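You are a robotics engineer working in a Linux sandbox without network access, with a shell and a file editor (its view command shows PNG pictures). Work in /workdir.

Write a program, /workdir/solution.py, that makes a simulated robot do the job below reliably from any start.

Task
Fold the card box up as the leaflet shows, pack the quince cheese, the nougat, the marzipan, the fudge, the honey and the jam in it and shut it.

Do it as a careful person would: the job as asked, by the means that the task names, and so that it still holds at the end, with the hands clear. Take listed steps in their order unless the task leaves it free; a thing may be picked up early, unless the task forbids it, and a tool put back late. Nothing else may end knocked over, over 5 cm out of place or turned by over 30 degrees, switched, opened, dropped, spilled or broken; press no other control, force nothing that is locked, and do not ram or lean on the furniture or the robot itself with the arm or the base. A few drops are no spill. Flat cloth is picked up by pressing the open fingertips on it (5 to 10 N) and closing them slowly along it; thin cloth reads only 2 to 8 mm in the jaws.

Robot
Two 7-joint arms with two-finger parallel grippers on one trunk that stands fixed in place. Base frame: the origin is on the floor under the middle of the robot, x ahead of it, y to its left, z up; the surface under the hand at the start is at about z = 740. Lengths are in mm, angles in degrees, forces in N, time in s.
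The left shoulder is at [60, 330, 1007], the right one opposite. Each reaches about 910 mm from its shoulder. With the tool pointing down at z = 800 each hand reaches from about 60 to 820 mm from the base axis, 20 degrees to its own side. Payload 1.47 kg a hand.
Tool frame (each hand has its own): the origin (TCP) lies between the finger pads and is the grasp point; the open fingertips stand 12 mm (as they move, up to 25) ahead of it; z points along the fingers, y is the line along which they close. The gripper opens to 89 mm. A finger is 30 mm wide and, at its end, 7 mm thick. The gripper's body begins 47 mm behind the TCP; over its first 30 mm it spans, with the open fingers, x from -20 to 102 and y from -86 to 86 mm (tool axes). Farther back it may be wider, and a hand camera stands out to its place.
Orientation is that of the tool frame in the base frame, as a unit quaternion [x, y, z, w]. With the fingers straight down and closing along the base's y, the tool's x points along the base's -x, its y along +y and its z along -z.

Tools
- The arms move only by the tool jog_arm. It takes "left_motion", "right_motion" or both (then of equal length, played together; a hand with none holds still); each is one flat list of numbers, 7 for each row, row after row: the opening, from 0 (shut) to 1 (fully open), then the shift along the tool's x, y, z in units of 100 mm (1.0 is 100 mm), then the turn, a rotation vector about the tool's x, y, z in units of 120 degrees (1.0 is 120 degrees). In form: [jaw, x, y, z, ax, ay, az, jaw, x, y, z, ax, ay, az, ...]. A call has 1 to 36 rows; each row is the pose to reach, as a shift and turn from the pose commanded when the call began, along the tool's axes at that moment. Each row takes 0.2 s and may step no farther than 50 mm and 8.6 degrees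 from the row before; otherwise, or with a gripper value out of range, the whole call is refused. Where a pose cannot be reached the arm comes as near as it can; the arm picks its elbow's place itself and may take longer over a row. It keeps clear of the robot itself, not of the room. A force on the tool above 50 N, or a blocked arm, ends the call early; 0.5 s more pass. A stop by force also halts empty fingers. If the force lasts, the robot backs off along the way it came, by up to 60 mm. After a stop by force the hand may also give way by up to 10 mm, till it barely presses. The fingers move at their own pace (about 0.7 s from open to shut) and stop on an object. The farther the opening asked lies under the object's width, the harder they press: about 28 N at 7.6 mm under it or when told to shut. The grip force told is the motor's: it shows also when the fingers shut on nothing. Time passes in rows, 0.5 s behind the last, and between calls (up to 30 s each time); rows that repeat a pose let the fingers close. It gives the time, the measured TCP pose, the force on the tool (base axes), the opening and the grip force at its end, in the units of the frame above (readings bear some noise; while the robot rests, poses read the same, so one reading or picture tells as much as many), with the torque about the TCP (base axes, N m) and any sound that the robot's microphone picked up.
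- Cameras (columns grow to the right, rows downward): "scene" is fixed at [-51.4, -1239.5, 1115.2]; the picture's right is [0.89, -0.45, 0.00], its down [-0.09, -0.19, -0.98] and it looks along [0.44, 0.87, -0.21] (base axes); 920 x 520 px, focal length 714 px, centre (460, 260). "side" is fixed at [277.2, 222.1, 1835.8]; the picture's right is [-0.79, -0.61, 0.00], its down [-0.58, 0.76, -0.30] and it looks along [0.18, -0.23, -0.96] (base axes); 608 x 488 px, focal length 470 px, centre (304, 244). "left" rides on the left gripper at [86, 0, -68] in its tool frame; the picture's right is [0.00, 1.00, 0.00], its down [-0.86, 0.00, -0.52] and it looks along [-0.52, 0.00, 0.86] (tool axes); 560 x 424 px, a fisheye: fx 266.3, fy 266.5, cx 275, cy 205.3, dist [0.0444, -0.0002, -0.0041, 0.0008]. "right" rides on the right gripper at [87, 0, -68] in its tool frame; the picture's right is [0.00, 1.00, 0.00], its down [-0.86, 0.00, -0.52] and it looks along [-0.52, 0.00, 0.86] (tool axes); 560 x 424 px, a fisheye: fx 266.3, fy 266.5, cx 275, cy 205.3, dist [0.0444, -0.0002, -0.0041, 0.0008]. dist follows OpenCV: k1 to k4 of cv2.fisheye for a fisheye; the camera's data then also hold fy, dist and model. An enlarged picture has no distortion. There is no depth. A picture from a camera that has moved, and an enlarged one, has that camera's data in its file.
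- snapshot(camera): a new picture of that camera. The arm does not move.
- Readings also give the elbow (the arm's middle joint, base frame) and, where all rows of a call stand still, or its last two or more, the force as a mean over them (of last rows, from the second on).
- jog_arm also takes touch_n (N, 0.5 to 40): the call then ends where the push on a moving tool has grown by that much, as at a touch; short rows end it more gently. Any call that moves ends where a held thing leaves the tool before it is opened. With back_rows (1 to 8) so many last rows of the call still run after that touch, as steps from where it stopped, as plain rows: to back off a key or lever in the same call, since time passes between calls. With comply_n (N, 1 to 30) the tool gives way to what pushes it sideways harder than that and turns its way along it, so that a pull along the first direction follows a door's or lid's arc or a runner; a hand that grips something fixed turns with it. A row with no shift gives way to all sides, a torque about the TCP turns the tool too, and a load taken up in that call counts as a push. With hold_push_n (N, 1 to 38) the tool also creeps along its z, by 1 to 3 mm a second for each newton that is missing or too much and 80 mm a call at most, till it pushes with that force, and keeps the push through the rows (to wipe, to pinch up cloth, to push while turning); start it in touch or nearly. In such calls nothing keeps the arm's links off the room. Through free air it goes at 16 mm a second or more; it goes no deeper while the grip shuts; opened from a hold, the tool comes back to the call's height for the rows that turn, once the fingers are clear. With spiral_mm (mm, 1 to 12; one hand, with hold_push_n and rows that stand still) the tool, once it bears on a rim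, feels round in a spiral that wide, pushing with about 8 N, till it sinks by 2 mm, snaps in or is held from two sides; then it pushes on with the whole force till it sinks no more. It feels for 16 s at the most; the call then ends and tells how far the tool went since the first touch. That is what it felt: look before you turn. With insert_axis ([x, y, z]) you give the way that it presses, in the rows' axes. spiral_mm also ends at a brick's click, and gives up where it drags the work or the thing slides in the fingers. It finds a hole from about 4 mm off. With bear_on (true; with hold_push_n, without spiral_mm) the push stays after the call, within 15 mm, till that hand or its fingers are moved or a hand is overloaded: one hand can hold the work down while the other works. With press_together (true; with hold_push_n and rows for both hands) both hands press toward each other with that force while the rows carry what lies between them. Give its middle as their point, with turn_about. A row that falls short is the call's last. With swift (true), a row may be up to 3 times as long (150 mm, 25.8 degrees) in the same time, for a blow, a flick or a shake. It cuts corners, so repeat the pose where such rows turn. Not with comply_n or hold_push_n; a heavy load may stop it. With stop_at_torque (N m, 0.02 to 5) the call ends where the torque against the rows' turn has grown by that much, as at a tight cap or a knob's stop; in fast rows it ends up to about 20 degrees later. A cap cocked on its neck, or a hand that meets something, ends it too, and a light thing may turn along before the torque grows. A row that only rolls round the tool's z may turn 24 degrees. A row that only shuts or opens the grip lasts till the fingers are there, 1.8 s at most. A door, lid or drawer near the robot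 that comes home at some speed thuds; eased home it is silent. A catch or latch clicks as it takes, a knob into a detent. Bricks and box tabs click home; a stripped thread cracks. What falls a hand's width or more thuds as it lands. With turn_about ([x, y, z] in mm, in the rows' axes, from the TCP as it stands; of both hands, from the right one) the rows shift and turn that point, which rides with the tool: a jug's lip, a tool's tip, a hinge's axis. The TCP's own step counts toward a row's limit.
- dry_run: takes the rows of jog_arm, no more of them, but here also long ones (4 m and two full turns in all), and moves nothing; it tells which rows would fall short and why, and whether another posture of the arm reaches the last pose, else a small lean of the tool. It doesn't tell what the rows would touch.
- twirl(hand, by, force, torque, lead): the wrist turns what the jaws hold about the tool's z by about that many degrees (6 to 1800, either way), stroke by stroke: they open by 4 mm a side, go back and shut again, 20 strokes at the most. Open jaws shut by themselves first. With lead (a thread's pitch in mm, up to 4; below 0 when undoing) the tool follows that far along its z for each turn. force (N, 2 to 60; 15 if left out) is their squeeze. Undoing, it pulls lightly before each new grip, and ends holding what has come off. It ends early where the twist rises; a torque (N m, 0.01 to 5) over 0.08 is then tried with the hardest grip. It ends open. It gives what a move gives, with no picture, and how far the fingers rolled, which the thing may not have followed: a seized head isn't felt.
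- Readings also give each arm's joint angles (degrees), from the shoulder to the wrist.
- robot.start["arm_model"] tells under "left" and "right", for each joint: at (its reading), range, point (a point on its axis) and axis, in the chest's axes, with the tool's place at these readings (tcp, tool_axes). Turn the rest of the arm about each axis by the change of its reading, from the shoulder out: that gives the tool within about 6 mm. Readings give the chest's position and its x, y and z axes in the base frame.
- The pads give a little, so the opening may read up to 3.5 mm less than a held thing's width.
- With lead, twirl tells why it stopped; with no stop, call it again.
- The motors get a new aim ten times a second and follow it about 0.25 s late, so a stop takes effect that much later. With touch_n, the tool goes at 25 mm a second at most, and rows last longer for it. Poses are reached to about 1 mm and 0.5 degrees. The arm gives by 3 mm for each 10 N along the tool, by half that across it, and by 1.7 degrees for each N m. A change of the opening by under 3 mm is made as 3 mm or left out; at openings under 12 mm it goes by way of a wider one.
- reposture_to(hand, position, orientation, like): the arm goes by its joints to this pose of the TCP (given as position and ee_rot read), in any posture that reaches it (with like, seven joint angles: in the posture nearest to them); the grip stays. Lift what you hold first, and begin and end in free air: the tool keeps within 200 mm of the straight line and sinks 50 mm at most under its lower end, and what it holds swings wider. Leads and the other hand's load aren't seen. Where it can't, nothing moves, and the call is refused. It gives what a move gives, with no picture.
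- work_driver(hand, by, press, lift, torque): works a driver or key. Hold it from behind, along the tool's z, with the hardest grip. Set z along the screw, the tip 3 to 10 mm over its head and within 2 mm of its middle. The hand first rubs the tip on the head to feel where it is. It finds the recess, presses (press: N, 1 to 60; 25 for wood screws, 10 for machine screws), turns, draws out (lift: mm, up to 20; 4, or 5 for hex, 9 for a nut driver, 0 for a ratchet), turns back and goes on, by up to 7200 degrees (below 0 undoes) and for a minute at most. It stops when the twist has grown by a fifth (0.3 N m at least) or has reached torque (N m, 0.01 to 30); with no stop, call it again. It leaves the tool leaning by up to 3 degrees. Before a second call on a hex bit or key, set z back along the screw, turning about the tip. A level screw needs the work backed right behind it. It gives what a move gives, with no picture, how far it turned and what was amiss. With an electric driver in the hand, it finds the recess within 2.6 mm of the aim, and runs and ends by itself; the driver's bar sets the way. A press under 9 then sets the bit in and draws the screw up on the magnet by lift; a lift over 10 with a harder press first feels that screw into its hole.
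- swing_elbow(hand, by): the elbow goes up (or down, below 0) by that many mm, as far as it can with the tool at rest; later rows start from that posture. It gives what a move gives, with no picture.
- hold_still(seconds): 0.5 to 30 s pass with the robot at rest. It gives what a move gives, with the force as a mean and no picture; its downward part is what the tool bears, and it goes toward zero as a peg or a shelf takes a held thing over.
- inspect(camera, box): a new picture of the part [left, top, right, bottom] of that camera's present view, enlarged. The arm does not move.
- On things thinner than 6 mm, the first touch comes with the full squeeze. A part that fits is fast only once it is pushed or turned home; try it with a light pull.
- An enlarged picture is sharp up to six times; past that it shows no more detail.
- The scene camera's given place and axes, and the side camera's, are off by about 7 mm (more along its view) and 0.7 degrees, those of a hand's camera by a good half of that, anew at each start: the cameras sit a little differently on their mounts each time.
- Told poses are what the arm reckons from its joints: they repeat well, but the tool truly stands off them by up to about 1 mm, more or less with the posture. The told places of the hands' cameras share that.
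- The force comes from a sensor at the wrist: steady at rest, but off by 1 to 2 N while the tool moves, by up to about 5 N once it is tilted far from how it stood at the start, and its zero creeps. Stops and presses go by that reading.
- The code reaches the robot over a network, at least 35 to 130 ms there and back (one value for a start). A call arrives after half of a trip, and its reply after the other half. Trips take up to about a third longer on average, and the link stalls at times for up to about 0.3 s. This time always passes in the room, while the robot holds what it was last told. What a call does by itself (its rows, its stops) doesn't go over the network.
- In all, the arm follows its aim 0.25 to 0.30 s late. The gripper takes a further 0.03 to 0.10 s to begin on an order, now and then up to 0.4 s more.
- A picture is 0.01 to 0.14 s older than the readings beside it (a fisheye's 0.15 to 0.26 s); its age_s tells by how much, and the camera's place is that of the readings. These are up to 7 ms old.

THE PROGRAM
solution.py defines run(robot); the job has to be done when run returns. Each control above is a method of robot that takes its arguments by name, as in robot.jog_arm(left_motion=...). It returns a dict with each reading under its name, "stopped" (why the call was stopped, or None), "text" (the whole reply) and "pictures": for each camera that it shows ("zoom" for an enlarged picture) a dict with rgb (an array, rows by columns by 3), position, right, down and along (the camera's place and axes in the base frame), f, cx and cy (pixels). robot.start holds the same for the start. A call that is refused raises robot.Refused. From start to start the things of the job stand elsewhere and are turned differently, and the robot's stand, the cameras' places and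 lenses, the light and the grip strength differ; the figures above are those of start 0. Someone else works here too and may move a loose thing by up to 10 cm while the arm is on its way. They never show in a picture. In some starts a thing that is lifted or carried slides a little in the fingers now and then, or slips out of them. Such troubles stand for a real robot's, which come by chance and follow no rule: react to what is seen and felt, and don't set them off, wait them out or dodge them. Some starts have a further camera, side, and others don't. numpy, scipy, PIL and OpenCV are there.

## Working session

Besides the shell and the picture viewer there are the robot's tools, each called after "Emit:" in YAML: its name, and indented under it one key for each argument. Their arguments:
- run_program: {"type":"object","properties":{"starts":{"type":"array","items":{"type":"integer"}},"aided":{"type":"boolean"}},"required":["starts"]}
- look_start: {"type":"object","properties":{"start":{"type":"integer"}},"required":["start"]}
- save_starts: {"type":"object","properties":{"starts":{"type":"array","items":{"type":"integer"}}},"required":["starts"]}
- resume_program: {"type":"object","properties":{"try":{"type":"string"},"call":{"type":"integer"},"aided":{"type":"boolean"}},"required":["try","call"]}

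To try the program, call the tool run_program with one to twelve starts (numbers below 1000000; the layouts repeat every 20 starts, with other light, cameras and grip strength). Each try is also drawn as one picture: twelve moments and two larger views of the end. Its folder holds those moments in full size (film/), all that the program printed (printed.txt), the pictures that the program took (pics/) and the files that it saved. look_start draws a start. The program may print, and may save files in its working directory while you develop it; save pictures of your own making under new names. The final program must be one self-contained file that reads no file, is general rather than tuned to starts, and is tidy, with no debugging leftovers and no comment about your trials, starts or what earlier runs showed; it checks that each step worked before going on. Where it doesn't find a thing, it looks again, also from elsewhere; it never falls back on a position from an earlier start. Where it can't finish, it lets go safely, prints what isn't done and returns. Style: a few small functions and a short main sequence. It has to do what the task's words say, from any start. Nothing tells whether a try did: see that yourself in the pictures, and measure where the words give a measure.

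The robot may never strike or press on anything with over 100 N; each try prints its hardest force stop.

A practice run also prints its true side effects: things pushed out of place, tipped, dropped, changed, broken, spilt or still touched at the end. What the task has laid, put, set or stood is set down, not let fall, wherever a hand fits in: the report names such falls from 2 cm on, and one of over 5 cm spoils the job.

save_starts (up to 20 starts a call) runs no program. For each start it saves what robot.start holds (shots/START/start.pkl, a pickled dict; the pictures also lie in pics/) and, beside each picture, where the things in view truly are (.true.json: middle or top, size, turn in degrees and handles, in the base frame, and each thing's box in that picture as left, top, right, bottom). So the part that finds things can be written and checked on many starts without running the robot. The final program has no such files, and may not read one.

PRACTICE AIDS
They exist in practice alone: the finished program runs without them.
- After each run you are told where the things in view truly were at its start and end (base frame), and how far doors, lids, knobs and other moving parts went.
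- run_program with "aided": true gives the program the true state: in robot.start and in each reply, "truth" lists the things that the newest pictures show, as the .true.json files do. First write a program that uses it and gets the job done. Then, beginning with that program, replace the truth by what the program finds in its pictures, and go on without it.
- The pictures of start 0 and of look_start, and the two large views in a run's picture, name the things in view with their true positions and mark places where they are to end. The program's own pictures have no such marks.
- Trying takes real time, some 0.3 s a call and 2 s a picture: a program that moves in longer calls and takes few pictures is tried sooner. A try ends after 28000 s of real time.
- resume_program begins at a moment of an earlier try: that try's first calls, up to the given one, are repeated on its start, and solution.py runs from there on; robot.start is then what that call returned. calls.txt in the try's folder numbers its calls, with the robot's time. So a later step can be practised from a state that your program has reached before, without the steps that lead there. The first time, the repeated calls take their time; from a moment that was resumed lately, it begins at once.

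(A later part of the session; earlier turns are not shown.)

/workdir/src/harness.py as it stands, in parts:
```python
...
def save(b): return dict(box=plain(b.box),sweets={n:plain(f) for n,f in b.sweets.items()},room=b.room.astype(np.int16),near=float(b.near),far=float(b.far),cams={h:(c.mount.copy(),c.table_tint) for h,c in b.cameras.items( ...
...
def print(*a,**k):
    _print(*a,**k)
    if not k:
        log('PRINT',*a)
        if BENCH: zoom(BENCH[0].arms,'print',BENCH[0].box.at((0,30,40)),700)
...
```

```bash
cd /workdir; md5sum solution.py; ls; ls runs 2>/dev/null | tail -30
```

```text
173c91d7e2100ab7f43d25af27a6c93c  solution.py
__pycache__
dev
pics
runs
shots
solution.py
src
start0
tmp
082_start118
083_start118
084_start118
085_start118
086_start118
087_start118
088_start120
088_start121
088_start122
088_start123
088_start124
088_start125
088_start126
088_start127
088_start128
088_start129
088_start130
088_start131
089_start132
089_start133
089_start134
089_start135
089_start136
089_start137
089_start138
089_start139
089_start20011
089_start5018
089_start7005
089_start9004
```

```bash
cd /workdir; for d in runs/089_*; do echo $d; ls $d | tr '\n' ' '; echo; ls $d/pics | wc -l; ls $d/pics | grep png | tail -8 | tr '\n' ' '; echo; done; cat src/e_pack.py
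```

```text
runs/089_start132
calls.txt film film.png pics printed.txt solution.py 
176
645_left.png 647_right.png 663_left.png 666_right.png 674_left.png 676_right.png 689_left.png 691_right.png 
runs/089_start133
calls.txt film film.png pics printed.txt solution.py 
148
552_right.png 565_left.png 567_right.png 570_left.png 574_left.png 576_right.png 594_left.png 596_right.png 
runs/089_start134
calls.txt film film.png pics printed.txt solution.py 
148
551_right.png 563_left.png 565_right.png 569_left.png 573_left.png 575_right.png 592_left.png 594_right.png 
runs/089_start135
calls.txt film film.png pics printed.txt solution.py 
170
616_right.png 628_left.png 630_right.png 633_left.png 637_left.png 639_right.png 657_left.png 659_right.png 
runs/089_start136
calls.txt film film.png pics printed.txt solution.py 
160
586_right.png 598_left.png 600_right.png 604_left.png 608_left.png 610_right.png 627_left.png 629_right.png 
runs/089_start137
calls.txt film film.png pics printed.txt solution.py 
150
564_right.png 576_left.png 578_right.png 582_left.png 586_left.png 588_right.png 605_left.png 607_right.png 
runs/089_start138
calls.txt film film.png pics printed.txt solution.py 
158
584_right.png 596_left.png 598_right.png 601_left.png 606_left.png 608_right.png 625_left.png 627_right.png 
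runs/089_start139
calls.txt film film.png pics printed.txt solution.py 
166
601_right.png 614_left.png 616_right.png 619_left.png 623_left.png 625_right.png 643_left.png 645_right.png 
runs/089_start20011
calls.txt film film.png pics printed.txt solution.py 
148
534_right.png 546_left.png 549_right.png 552_left.png 556_left.png 558_right.png 576_left.png 578_right.png 
runs/089_start5018
calls.txt film film.png pics printed.txt solution.py 
162
617_right.png 629_left.png 631_right.png 634_left.png 639_left.png 641_right.png 658_left.png 660_right.png 
runs/089_start7005
calls.txt film film.png pics printed.txt solution.py 
158
595_right.png 607_left.png 609_right.png 612_left.png 617_left.png 619_right.png 636_left.png 638_right.png 
runs/089_start9004
calls.txt film film.png pics printed.txt solution.py 
162
600_right.png 612_left.png 614_right.png 617_left.png 621_left.png 623_right.png 641_left.png 643_right.png 


# ---------------------------------------------------------------- moving the sweets

OVER_WALLS = 63


@dataclass
class Grasp:
    """A hand on a sweet: the sweet's frame turned to the hand's yaw, and the width that the fingers span.

    The fingers lean by `lean`, come down `slack` wider, and hold it `aside` of its middle and `high` over its foot.
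    """
    name: str
    hand: str
    frame: Frame
    width: float
    lean: float
    slack: float
    aside: float
    high: float = 3

    @property
    def lengthwise(self):
        return self.width > self.frame.size[1]

    @property
    def lane(self):
        """Where along the box the sweet comes in; there is room for a finger between it and the front wall."""
        return self.frame.size[0] / 2 - 61

    def pose(self, z=0, slack=-5, frame=None):
        """The hand's pose with the sweet's foot at this height."""
        tip = (self.aside, 0, z + self.high + 0.26 * abs(self.lean))
        return (frame or self.frame).pose(tip, lean=(self.lean, 0), opening=min(self.width + slack, OPEN))


def distances(points, others):
    """From each point to the nearest of the others, seen from above."""
    others = np.reshape(others, (-1, 3))
    return np.linalg.norm(points[..., None, :2] - others[:, :2], axis=-1).min(axis=-1, initial=999)


def over_sweets(bench):
    return max(sweet.size[2] for sweet in bench.sweets.values()) + 10


def finger_room(bench, grasp):
    """The gap between the open fingers and the tray's walls, or between their thinner tips and the other sweets."""
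    def fingers(thick):
        return grasp.frame.at([(grasp.aside + u, side * ((grasp.width + grasp.slack) / 2 + v), 0)
                               for u, v, side in product((-15, 0, 15), (0, thick), (1, -1))])

    tips = fingers(7)
    gaps = [sweet.gap(tips, *sweet.size[:2], TIN[0] / 2 * (sweet.size == TIN))
            for name, sweet in bench.sweets.items() if name != grasp.name]
    return np.min([*gaps, wall_gap(bench.box, fingers(13)) * np.sign(wall_gap(bench.box, grasp.frame.origin))])


def awkwardness(bench, grasp):
    pose = grasp.pose()
    wrist = np.linalg.norm((pose.p - 250 * pose.axes[:, 2])[:2] - shoulder(grasp.hand))
    body = pose.p + np.array([(95, 0, -60), (0, 65, -50), (0, -65, -50), (-50, 0, -110)]) @ pose.axes.T
    u, v, _ = bench.box.local(body).T
    near_lid = np.clip(np.minimum(v - 110, 160 - abs(u)), 0, 50) * ('back' in bench.box.folds)
    near_leaflet = np.clip(10 - bench.room_at(body), 0, 50) * (body[:, 0] > bench.far - 20)
    turn, room = wrist_angle(grasp.hand, pose), finger_room(bench, grasp)
    return (8 * max(0, 10 - room) + 60 * max(0, 3 - room) + sum(near_lid + near_leaflet)
            + 3 * max(0, wrist - 660, 235 - wrist) + abs(turn + 110) / 10 + 999 * (abs(turn) > 160)
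            + abs(grasp.lean) + 30 * grasp.lengthwise + 6 * abs(grasp.aside) - 5 * grasp.slack)


def best_grasp(bench, name):
    sweet = bench.sweets[name]
    hand = 'left' if sweet.origin[1] > 0 else 'right'
    turns = range(0, 360, 15 if sweet.size == TIN else 90)
    leans = (0, -20, 20) if wall_gap(bench.box, sweet.origin) > 100 else (0,)
    grasps = [Grasp(name, hand, replace(sweet, yaw=sweet.yaw + turn), sweet.size[turn % 180 == 0], *manner)
              for turn, *manner in product(turns, leans, (16, 9), (0, -6, 6, -12, 12))]
    return min(grasps, key=lambda grasp: awkwardness(bench, grasp))


def find(bench, grasp, shift):
    """Looks for the sweet from above (by the walls, straight down), from higher up, then all over the table."""
    bench.rest(other_hand(grasp.hand))
    for pose in (grasp.pose(107), grasp.pose(257)):
        bench.arms.travel(grasp.hand, pose.shifted(-80 * pose.axes[:, 0] * by_box(bench.box, grasp.frame.origin)))
        if bench.note_sweets([bench.picture(grasp.hand)], grasp.name):
            return True
    return grasp.name in bench.note_sweets(bench.tour(shift))


def sight(bench, name):
    """Chooses a grasp for the sweet, once it has been seen where it was expected."""
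    for shift in (0, 15, 30, -15):
        expected = best_grasp(bench, name)
        with suppress(Failed):
            seen, grasp = find(bench, expected, shift), best_grasp(bench, name)
            if seen and grasp.hand == expected.hand and distances(grasp.frame.origin, expected.frame.origin) < 25:
                return grasp
    raise Failed(f'the {name} was not found')


def pick(bench, grasp):
    arms, hand, around = bench.arms, grasp.hand, grasp.pose(0, grasp.slack)
    if distances(arms.aim[hand].p, around.p) > 25:
        arms.travel(hand, grasp.pose(107))
    above = OVER_WALLS if by_box(bench.box, grasp.frame.origin) else over_sweets(bench)
    arms.go({hand: arms.swing(hand, around.shifted(87 * Z)) + [around.shifted(above * Z)]})
    arms.go({hand: around}, touch=4)
    grasp.high += max(0, arms.aim[hand].p[2] - around.p[2])
    arms.go({hand: [grasp.pose()] * 4})
    if not arms.holds(hand) or abs(arms.measured(hand).opening - grasp.width) > 5:
        raise Failed(f'the {grasp.name} was not gripped squarely')
    carry(bench, grasp, grasp.pose(over_sweets(bench)))
    if by_box(bench.box, grasp.frame.origin):
        clear = doorway(bench, grasp, grasp.frame.yaw)[-1 if in_box(bench.box, grasp.frame.origin) else 0]
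        carry(bench, grasp, clear)


def carry(bench, grasp, way, touch=None):
    """Carries the sweet, and keeps note of where it would be if it slipped."""
    arms = bench.arms
    try:
        arms.go({grasp.hand: way}, 150, touch, carrying=True)
    finally:
        below = bench.place(*arms.measured(grasp.hand).p[:2]).origin
        bench.sweets[grasp.name] = replace(bench.sweets[grasp.name], origin=below)
    if not arms.holds(grasp.hand):
        raise Failed(f'the {grasp.name} slipped out')


def set_down(bench, grasp, spot):
    """Lowers the sweet till it stands, and lets go; where something is in its way, lifts it again and says no."""
    arms, hand = bench.arms, grasp.hand
    carry(bench, grasp, grasp.pose(-grasp.high - 1, frame=spot), touch=3)
    if arms.measured(hand).p[2] > grasp.pose(13, frame=spot).p[2]:
        carry(bench, grasp, grasp.pose(over_sweets(bench), frame=spot))
        return False
    arms.go({hand: [replace(arms.sent[hand], opening=grasp.width + 6)] * 3 + [grasp.pose(87, 6, spot)]})
    bench.sweets[grasp.name] = replace(spot, yaw=spot.yaw + 90 * grasp.lengthwise, size=grasp.frame.size)
    return True


def swept_card(bench):
    """Points of the card on its way to where it is needed next."""
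    goal = bench.packing_place if bench.box.folds else bench.folding_place
    return np.vstack([face[::3] for frame in [bench.box, *way_to(bench.box, goal)] for face in card_faces(frame)[::2]])


def side_room(points):
    """How far these points are outside the strip that the hands and the card need."""
    return np.maximum(points[..., 1] - 410, -280 - points[..., 1])


def doorway(bench, grasp, yaw):
    """The poses that take the sweet in over the side wall, in front of the lid; it has room to turn at both ends."""
    low, inside = over_sweets(bench), min(60, 83 - grasp.width / 2)
    return [grasp.pose(z, frame=Frame(bench.box.at((-SIDE[grasp.hand] * u, grasp.lane, CARD)), yaw))
            for u, z in ((180, low), (180, OVER_WALLS), (inside, OVER_WALLS), (inside, low))]


def free_spot(bench, grasp):
    """Free table well to the side, within the hand's reach."""
    spots = bench.map[::2, ::2].reshape(-1, 3)
    spots = spots[(SIDE[grasp.hand] * spots[:, 1] > 200) & (bench.room_at(spots) > 30)]
    reach = np.linalg.norm(spots[:, :2] - shoulder(grasp.hand), axis=1)
    others = [frame.origin for other, frame in bench.sweets.items() if other != grasp.name]
    margins = [2 * (bench.room_at(spots) - 55), side_room(spots) - 20, reach - 260, 2 * (600 - reach),
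               3 * (distances(spots, swept_card(bench)) - 60), 3 * (distances(spots, others) - 100)]
    x, y, _ = spots[np.argmax(np.minimum(margins, 0).sum(axis=0) - distances(spots, grasp.frame.origin) / 20)]
    return bench.place(x, y, SIDE[grasp.hand] * 90)


def park(bench, grasp):
    """Sets the held sweet down well to the side."""
    arms, spot = bench.arms, free_spot(bench, grasp)
    if in_box(bench.box, arms.aim[grasp.hand].p):
        first, *way = doorway(bench, grasp, bench.box.yaw + 90)[::-1]
        carry(bench, grasp, arms.swing(grasp.hand, first) + way)
    carry(bench, grasp, arms.swing(grasp.hand, grasp.pose(over_sweets(bench), frame=spot)))
    if not set_down(bench, grasp, spot):
        raise Failed(f'there was no room for the {grasp.name}')


def put_in(bench, grasp):
    """Carries the held sweet in over the side wall and sets it in its place."""
    arms, box, (u, v, heading) = bench.arms, bench.box, SWEETS[grasp.name][2]
    yaw = box.yaw + heading + 180 * (heading == 0 and grasp.hand == 'left')
    first, *way = doorway(bench, grasp, yaw)
    before, spot = (Frame(box.at((u, along, CARD)), yaw) for along in (grasp.lane, v))
    way += [grasp.pose(over_sweets(bench), frame=frame) for frame in (before, spot)]
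    carry(bench, grasp, arms.swing(grasp.hand, first) + way)
    if set_down(bench, grasp, spot):
        bench.packed.add(grasp.name)
    else:
        park(bench, grasp)


def move_sweet(bench, name, packing):
    """One try at moving a sweet aside or into the box; one that is awkward to hold or fell in goes aside first."""
    arms, grasp = bench.arms, sight(bench, name)
    awkward = grasp.lean or grasp.lengthwise or in_box(bench.box, grasp.frame.origin)
    try:
        pick(bench, grasp)
        (put_in if packing and not awkward else park)(bench, grasp)
    except Failed as failure:
        print('Interrupted:', failure)
        bench.fallen.add(name)
        for hand in filter(arms.holds, SIDE):
            arms.go({hand: arms.aim[hand].shifted(Z * (bench.box.origin[2] + 22 - arms.aim[hand].p[2]))}, touch=3)
        bench.withdraw()


def make_room(bench):
    for _ in range(16):
        card, grasps = swept_card(bench), [best_grasp(bench, name) for name in SWEETS]
        grasps = [grasp for grasp in grasps if side_room(grasp.frame.origin) < 0
                  or distances(grasp.frame.origin, card) < 50 or finger_room(bench, grasp) < 12]
        if not grasps:
            return
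        move_sweet(bench, min(grasps, key=lambda grasp: awkwardness(bench, grasp)).name, False)
    raise Failed('the sweets could not be moved aside')


def count_in(bench):
    """Looks into the box from above, and all over the table if a sweet doesn't show."""
    bench.arms.travel('left', bench.box.pose((0, 60, 170), 90))
    if bench.note_sweets([bench.picture('left')]) != set(SWEETS):
        bench.note_sweets(bench.tour())
    bench.packed = {name for name, sweet in bench.sweets.items() if in_box(bench.box, sweet.origin)}


def pack(bench):
    for _ in range(24):
        move_sweet(bench, next(name for name in SWEETS if name not in bench.packed), True)
        bench.look()
        if len(bench.packed) == len(SWEETS):
            count_in(bench)
        if len(bench.packed) == len(SWEETS):
            return
    raise Failed('these are still outside: ' + ', '.join(set(SWEETS) - bench.packed))


# ---------------------------------------------------------------- shutting the lid

# By the lid's slope: the hand's tilt, its heading back from sideways, its roll, and its opening.
CRADLES = np.array([(44, 55, 20, 12, 55), (70, 50, 20, 18, 42), (90, 45, 20, 25, 36), (110, 45, 20, 32, 34),
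                    (135, 40, 20, 48, 37), (160, 38, 15, 62, 42), (180, 30, 1, 88, 50)], float)


def finger_surface(opening, side):
    return np.array([(x, side * (opening / 2 + outer * min(13.5, 7 + back * 0.55)), finger_reach(opening) - back)
                     for x in (-15, 0, 15) for outer in (0, 1) for back in range(50)])


def cradle(box, back, lid, along, aside=96, gap=0, wider=0):
    """Both hands astride the lid's edges, `along` mm from its crease: one finger on the lid, one on the wing."""
    slope = back + lid
    tilt, heading, roll, opening = (np.interp(slope, CRADLES[:, 0], column) for column in CRADLES.T[1:])
    opening += wider
    z = -arc(vec(*cos_sin(heading), 0), 90 - tilt)
    y = turned(-z * roll) @ np.cross(z, Z) / cos_sin(tilt)[1]
    axes, lid_axes = np.column_stack([np.cross(y, z), y, z]), turned(U * slope)
    on_lid, on_wing = (finger_surface(opening, side) @ axes.T @ lid_axes for side in (1, -1))
    offset = (vec(98 + 0.8 * wider, along, 0) - on_wing[on_wing[:, 0].argmin()]) * (1, 1, 0)
    height = -CARD / 2 - gap - on_lid[on_lid[:, 0] + offset[0] < 103.5, 2].max()
    p = vec(0, 91.5, CARD / 2) + 51 * arc(V, back) + lid_axes @ (offset + (aside - 98, 0, height))
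    mirror = np.diag([-1.0, 1, 1])
    return {'right': Pose(box.at(p), box.axes @ axes * (-1, -1, 1), opening),
            'left': Pose(box.at(mirror @ p), box.axes @ mirror @ axes * (-1, 1, 1), opening)}


def shut_lid(arms, box):
    """Swings the lid over with the wings squeezed in, and lets them and the flap slide down inside the walls.

    The fingers first slide toward the crease, which holds the box down, then away, which draws the back wall upright.
    """
    def go(speed, *stages, **options):
        poses = [cradle(box, *stage, **options) for stage in stages]
        arms.go({hand: [pose[hand] for pose in poses] for hand in SIDE}, speed)

    back, lid = box.folds['back'], box.folds['lid']
    for hand, side in SIDE.items():
        arms.travel(hand, box.pose((-side * 240, 100, 170), 90 + side * 250, (-side * 25, 0)))
    go(200, (back, lid, 97, 150, 8))
    go(80, (back, lid, 97, 120, 6), (back, lid, 97, 112, 2))
    go(80, *[(angle, lid + more, *rest) for angle, more, *rest in
             ((50, 2, 125, 112), (62, 4, 142, 108), (62, 4, 142), (75, 7, 134)) if angle > back])
    go(80, (87, lid + 11, 127), *[(88, angle, along) for angle, along in
                                  ((26, 128), (36, 130), (48, 133), (58, 133), (68, 132)) if angle > lid + 11])
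    go(30, *[(88, 68, 132)] * 3, wider=25)
    go(40, (90, 80, 128), (90, 90, 126), wider=25)
    arms.go({hand: arms.aim[hand].shifted(10 * (Z - SIDE[hand] * box.axes @ U)) for hand in SIDE})


def looks_shut(box):
    return box.folds['back'] + box.folds['lid'] > 140 and min(box.folds['wing', s] for s in (1, -1)) > 65


def press_lid(arms, box):
    """Presses the lid's front down; tells whether it came level with the walls."""
    def tip(z):
        return box.pose((0, -38, z), 60)

    arms.travel('right', tip(170))
    arms.go({'right': tip(53)}, touch=15)
    return arms.measured('right').p[2] < tip(58).p[2]


def shut(bench):
    for _ in range(3):
        bench.look(['back', 'lid'])
        bench.attempt(shut_lid, looks_shut, dict.fromkeys(['back', 'lid', ('wing', 1), ('wing', -1)], 90))
        if press_lid(bench.arms, bench.box):
            return bench.withdraw()
    raise Failed('the lid did not go home')


# ---------------------------------------------------------------- the job

def prepare(bench):
    bench.survey()
    feel_table(bench)
    make_room(bench)
    bench.look()
    slide(bench, slide_blank, bench.folding_place)


def run(robot):
    bench = Bench(robot)
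    steps = [(prepare, 'making room'), (fold_tray, 'folding the tray'), (fold_lid, 'folding the lid'),
             (pack, 'packing the sweets'), (shut, 'shutting the box')]
    for number, (step, _) in enumerate(steps):
        try:
            step(bench)
        except Failed as failure:
            print(f'Stopped, because {failure}. Not done:', ', '.join(name for _, name in steps[number:]))
            with suppress(Failed):
                bench.withdraw()
            return
    print('The box is folded, packed and shut.')
```

```bash
cd /workdir; cat > tmp/inside.py <<'E'
import sys,glob,os,re
from PIL import Image, ImageDraw
ims=[]
for d in sys.argv[1:]:
    ps=sorted(glob.glob(d+'/pics/*.png'), key=lambda p:int(os.path.basename(p).split('_')[0]))
    names=[os.path.basename(p) for p in ps]
    lone=[i for i in range(len(ps)-1) if 'left' in names[i] and 'left' in names[i+1]]
    p=ps[lone[-1]]
    im=Image.open(p).convert('RGB').crop((90,60,470,380)).resize((456,384))
    ImageDraw.Draw(im).text((4,4),d.split('/')[-1]+' '+os.path.basename(p),fill=(255,255,0))
    ims.append(im)
W=4;H=(len(ims)+W-1)//W
m=Image.new('RGB',(456*W,384*H))
for i,im in enumerate(ims): m.paste(im,(i%W*456,i//W*384))
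m.save('tmp/m.png')
E
python3 tmp/inside.py runs/089_*; ls runs/089_start133/film
```

```text
00_0s.png
01_39s.png
02_94s.png
03_120s.png
04_175s.png
05_249s.png
06_351s.png
07_486s.png
08_676s.png
09_793s.png
10_931s.png
11_1068s.png
```

View /workdir/tmp/m.png

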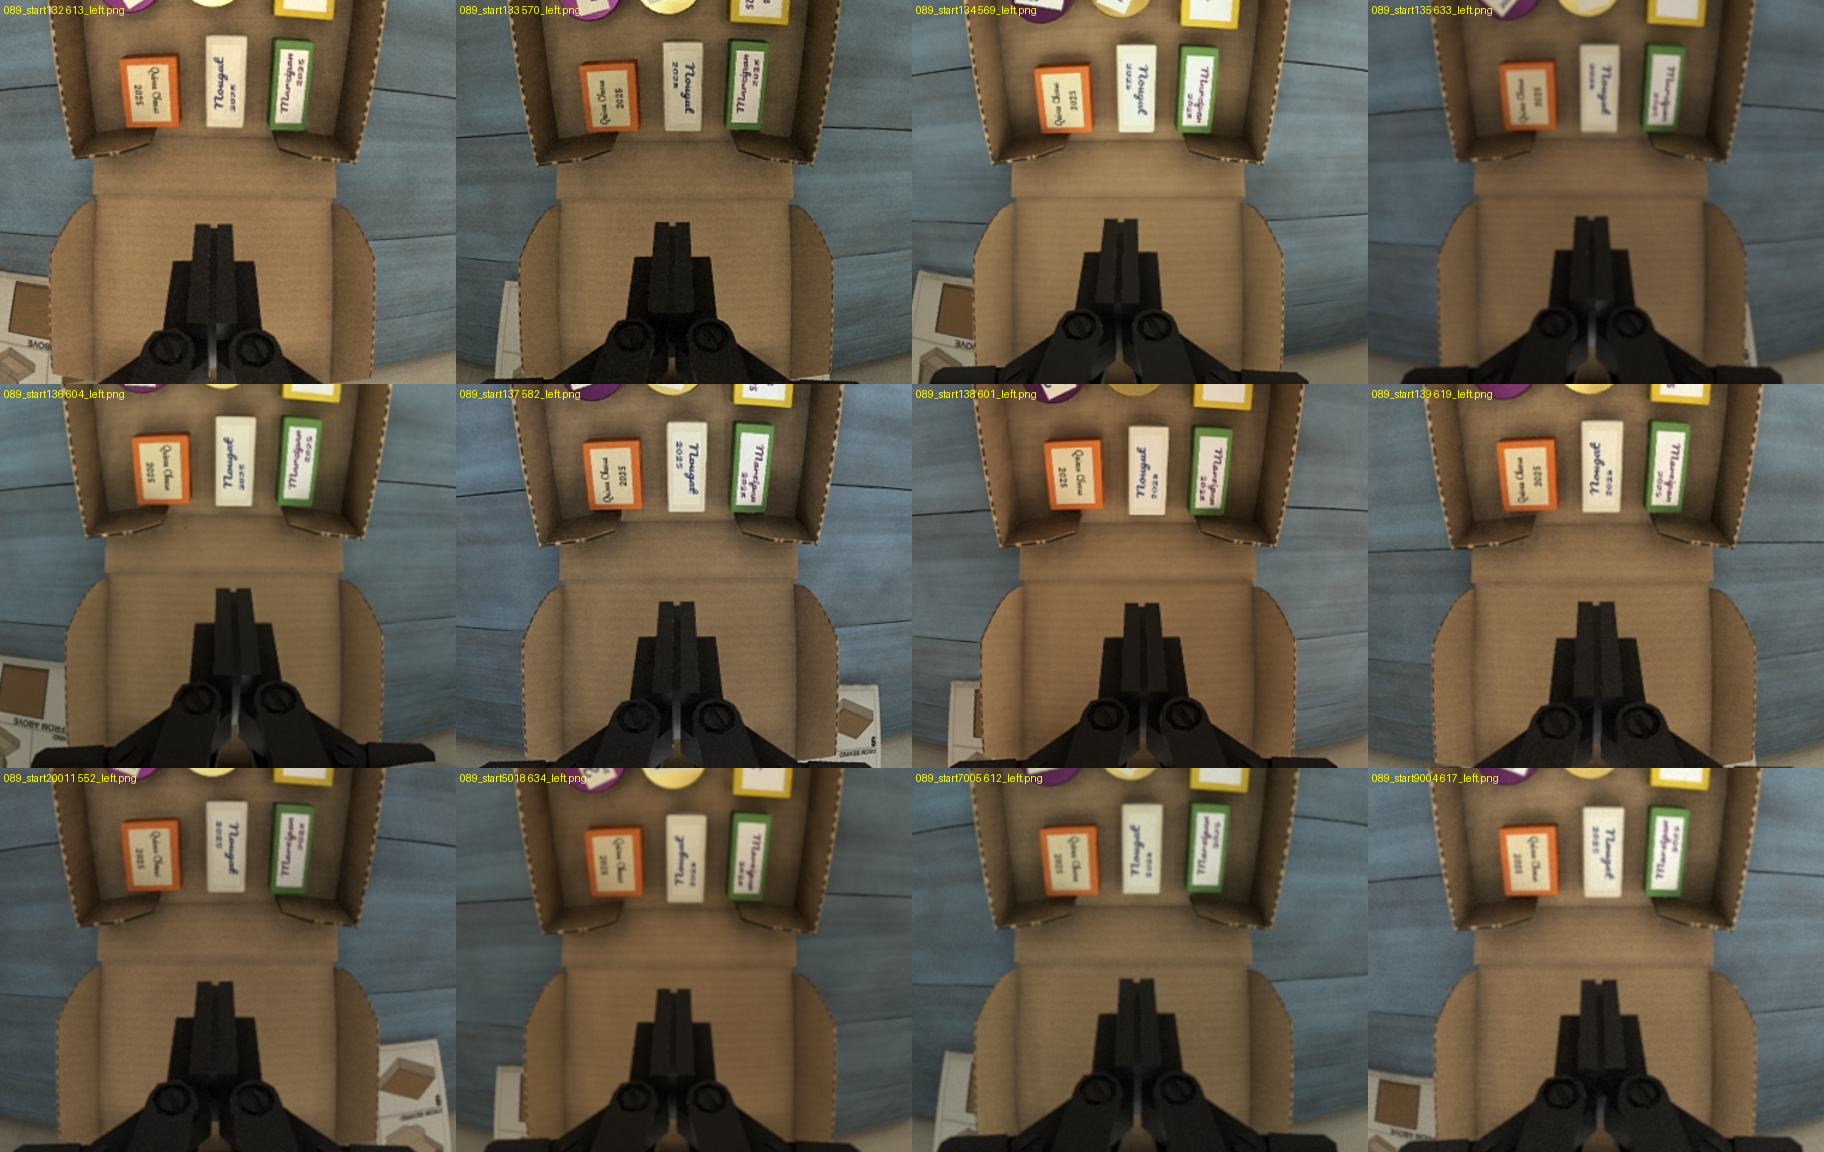

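```bash
cd /workdir; sed -i 's/crop((90,60,470,380)).resize((456,384))/crop((110,0,440,215)).resize((396,258))/; s/456\*W,384\*H/396*W,258*H/; s/i%W\*456,i\/\/W\*384/i%W*396,i\/\/W*258/' tmp/inside.py; python3 tmp/inside.py runs/089_*; python3 - <<'E'
from PIL import Image
import glob
print(Image.open('runs/089_start133/film.png').size)
E
```

```text
(1280, 1000)
```

View /workdir/tmp/m.png

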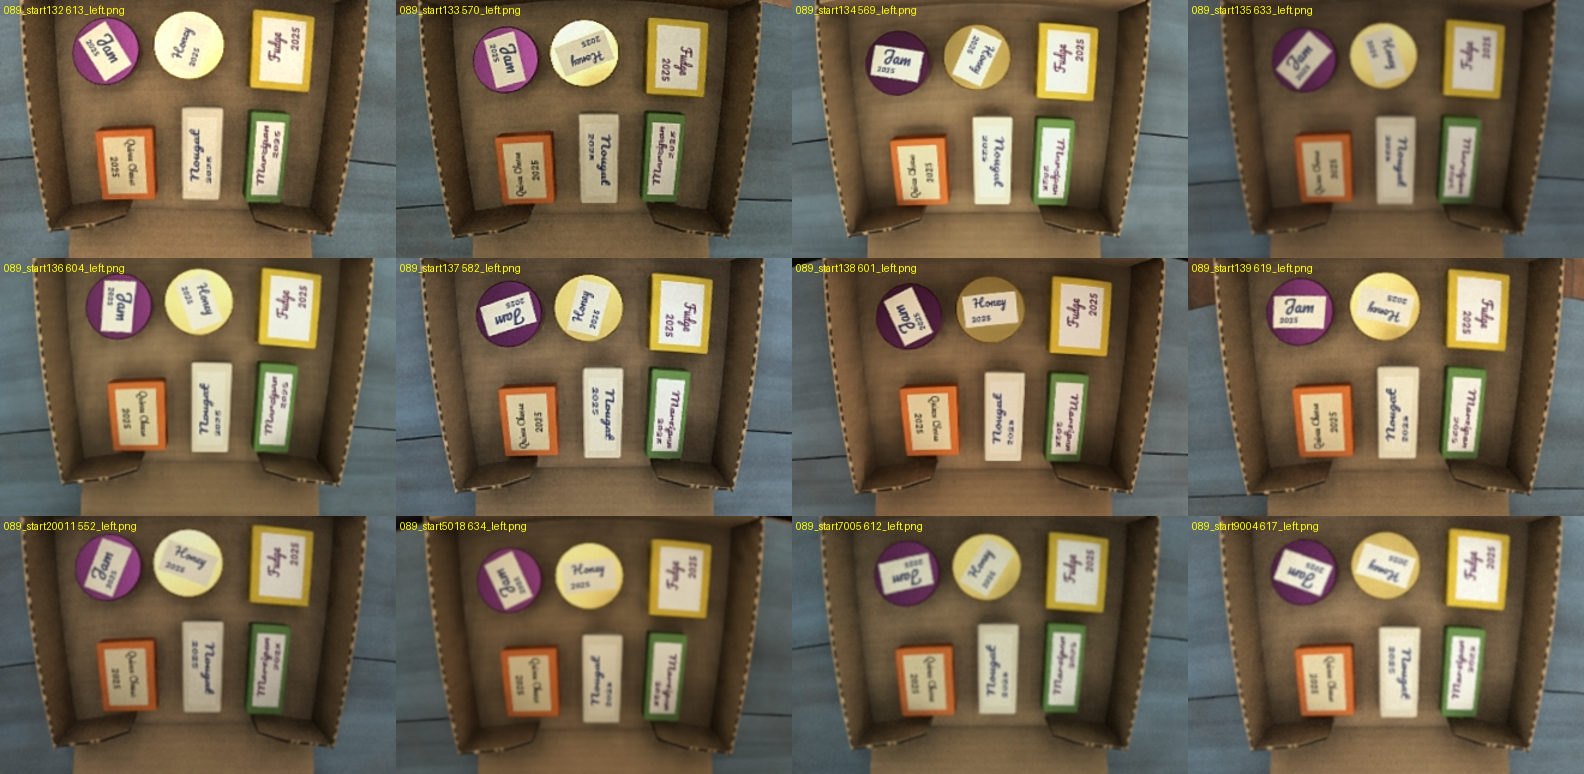

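View /workdir/runs/089_start133/film.png

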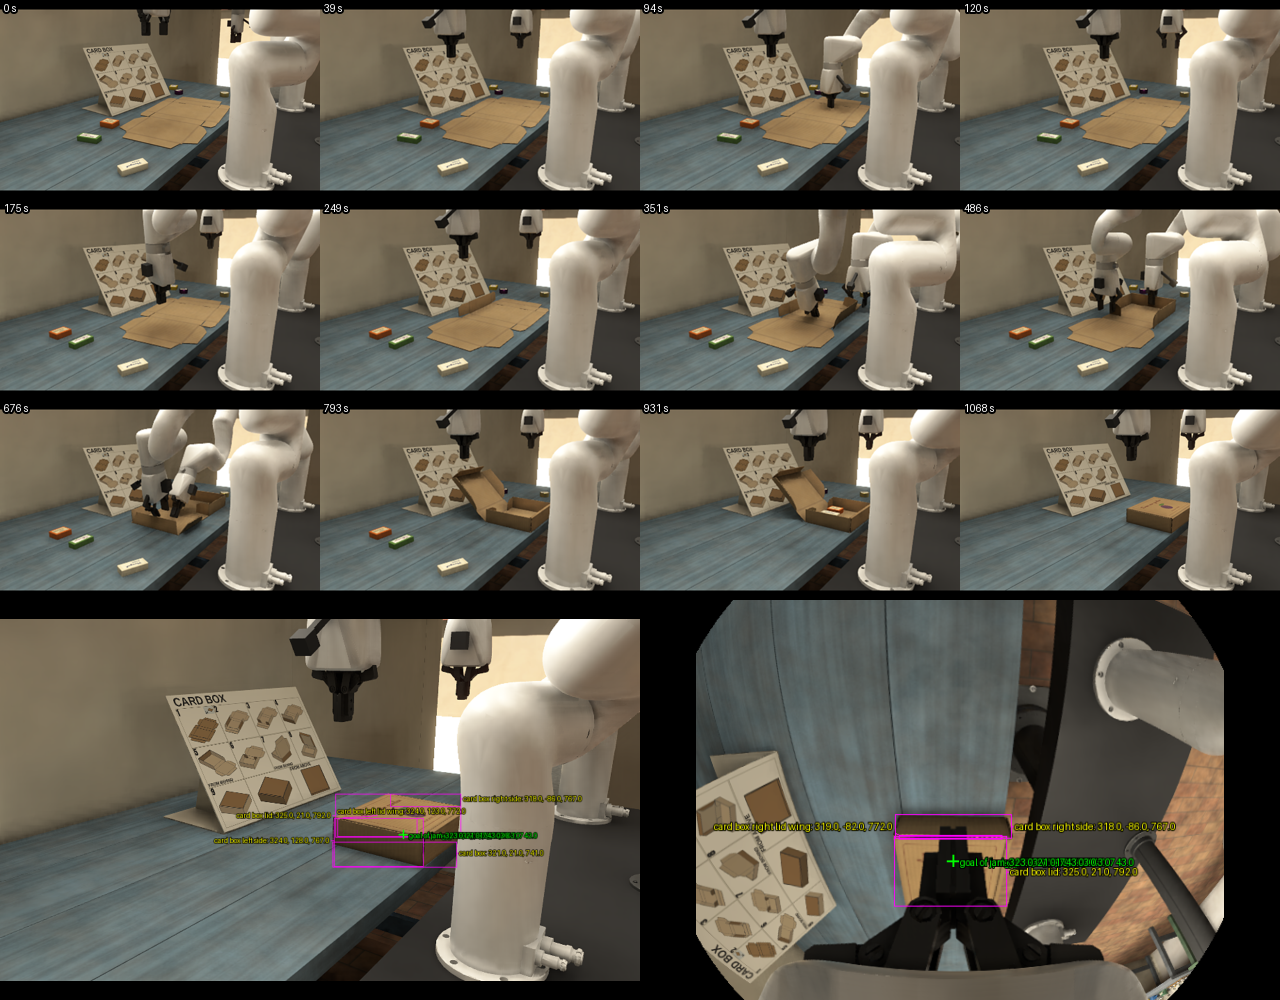

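```bash
cd /workdir; cat > tmp/ends.py <<'E'
import sys,glob,os
from PIL import Image, ImageDraw
ims=[]
for d in sys.argv[1:]:
    p=sorted(glob.glob(d+'/film/*.png'))[-1]
    im=Image.open(p).convert('RGB')
    w,h=im.size
    im=im.crop((int(w*.2),int(h*.1),int(w*.85),int(h*.9)))
    im=im.resize((470,int(470*im.size[1]/im.size[0])))
    ImageDraw.Draw(im).text((4,4),d.split('/')[-1]+' '+os.path.basename(p),fill=(255,255,0))
    ims.append(im)
W=4;H=(len(ims)+W-1)//W;w,h=ims[0].size
m=Image.new('RGB',(w*W,h*H))
for i,im in enumerate(ims): m.paste(im,(i%W*w,i//W*h))
m.save('tmp/m.png')
E
python3 tmp/ends.py runs/089_*
```

```text
(no output)
```

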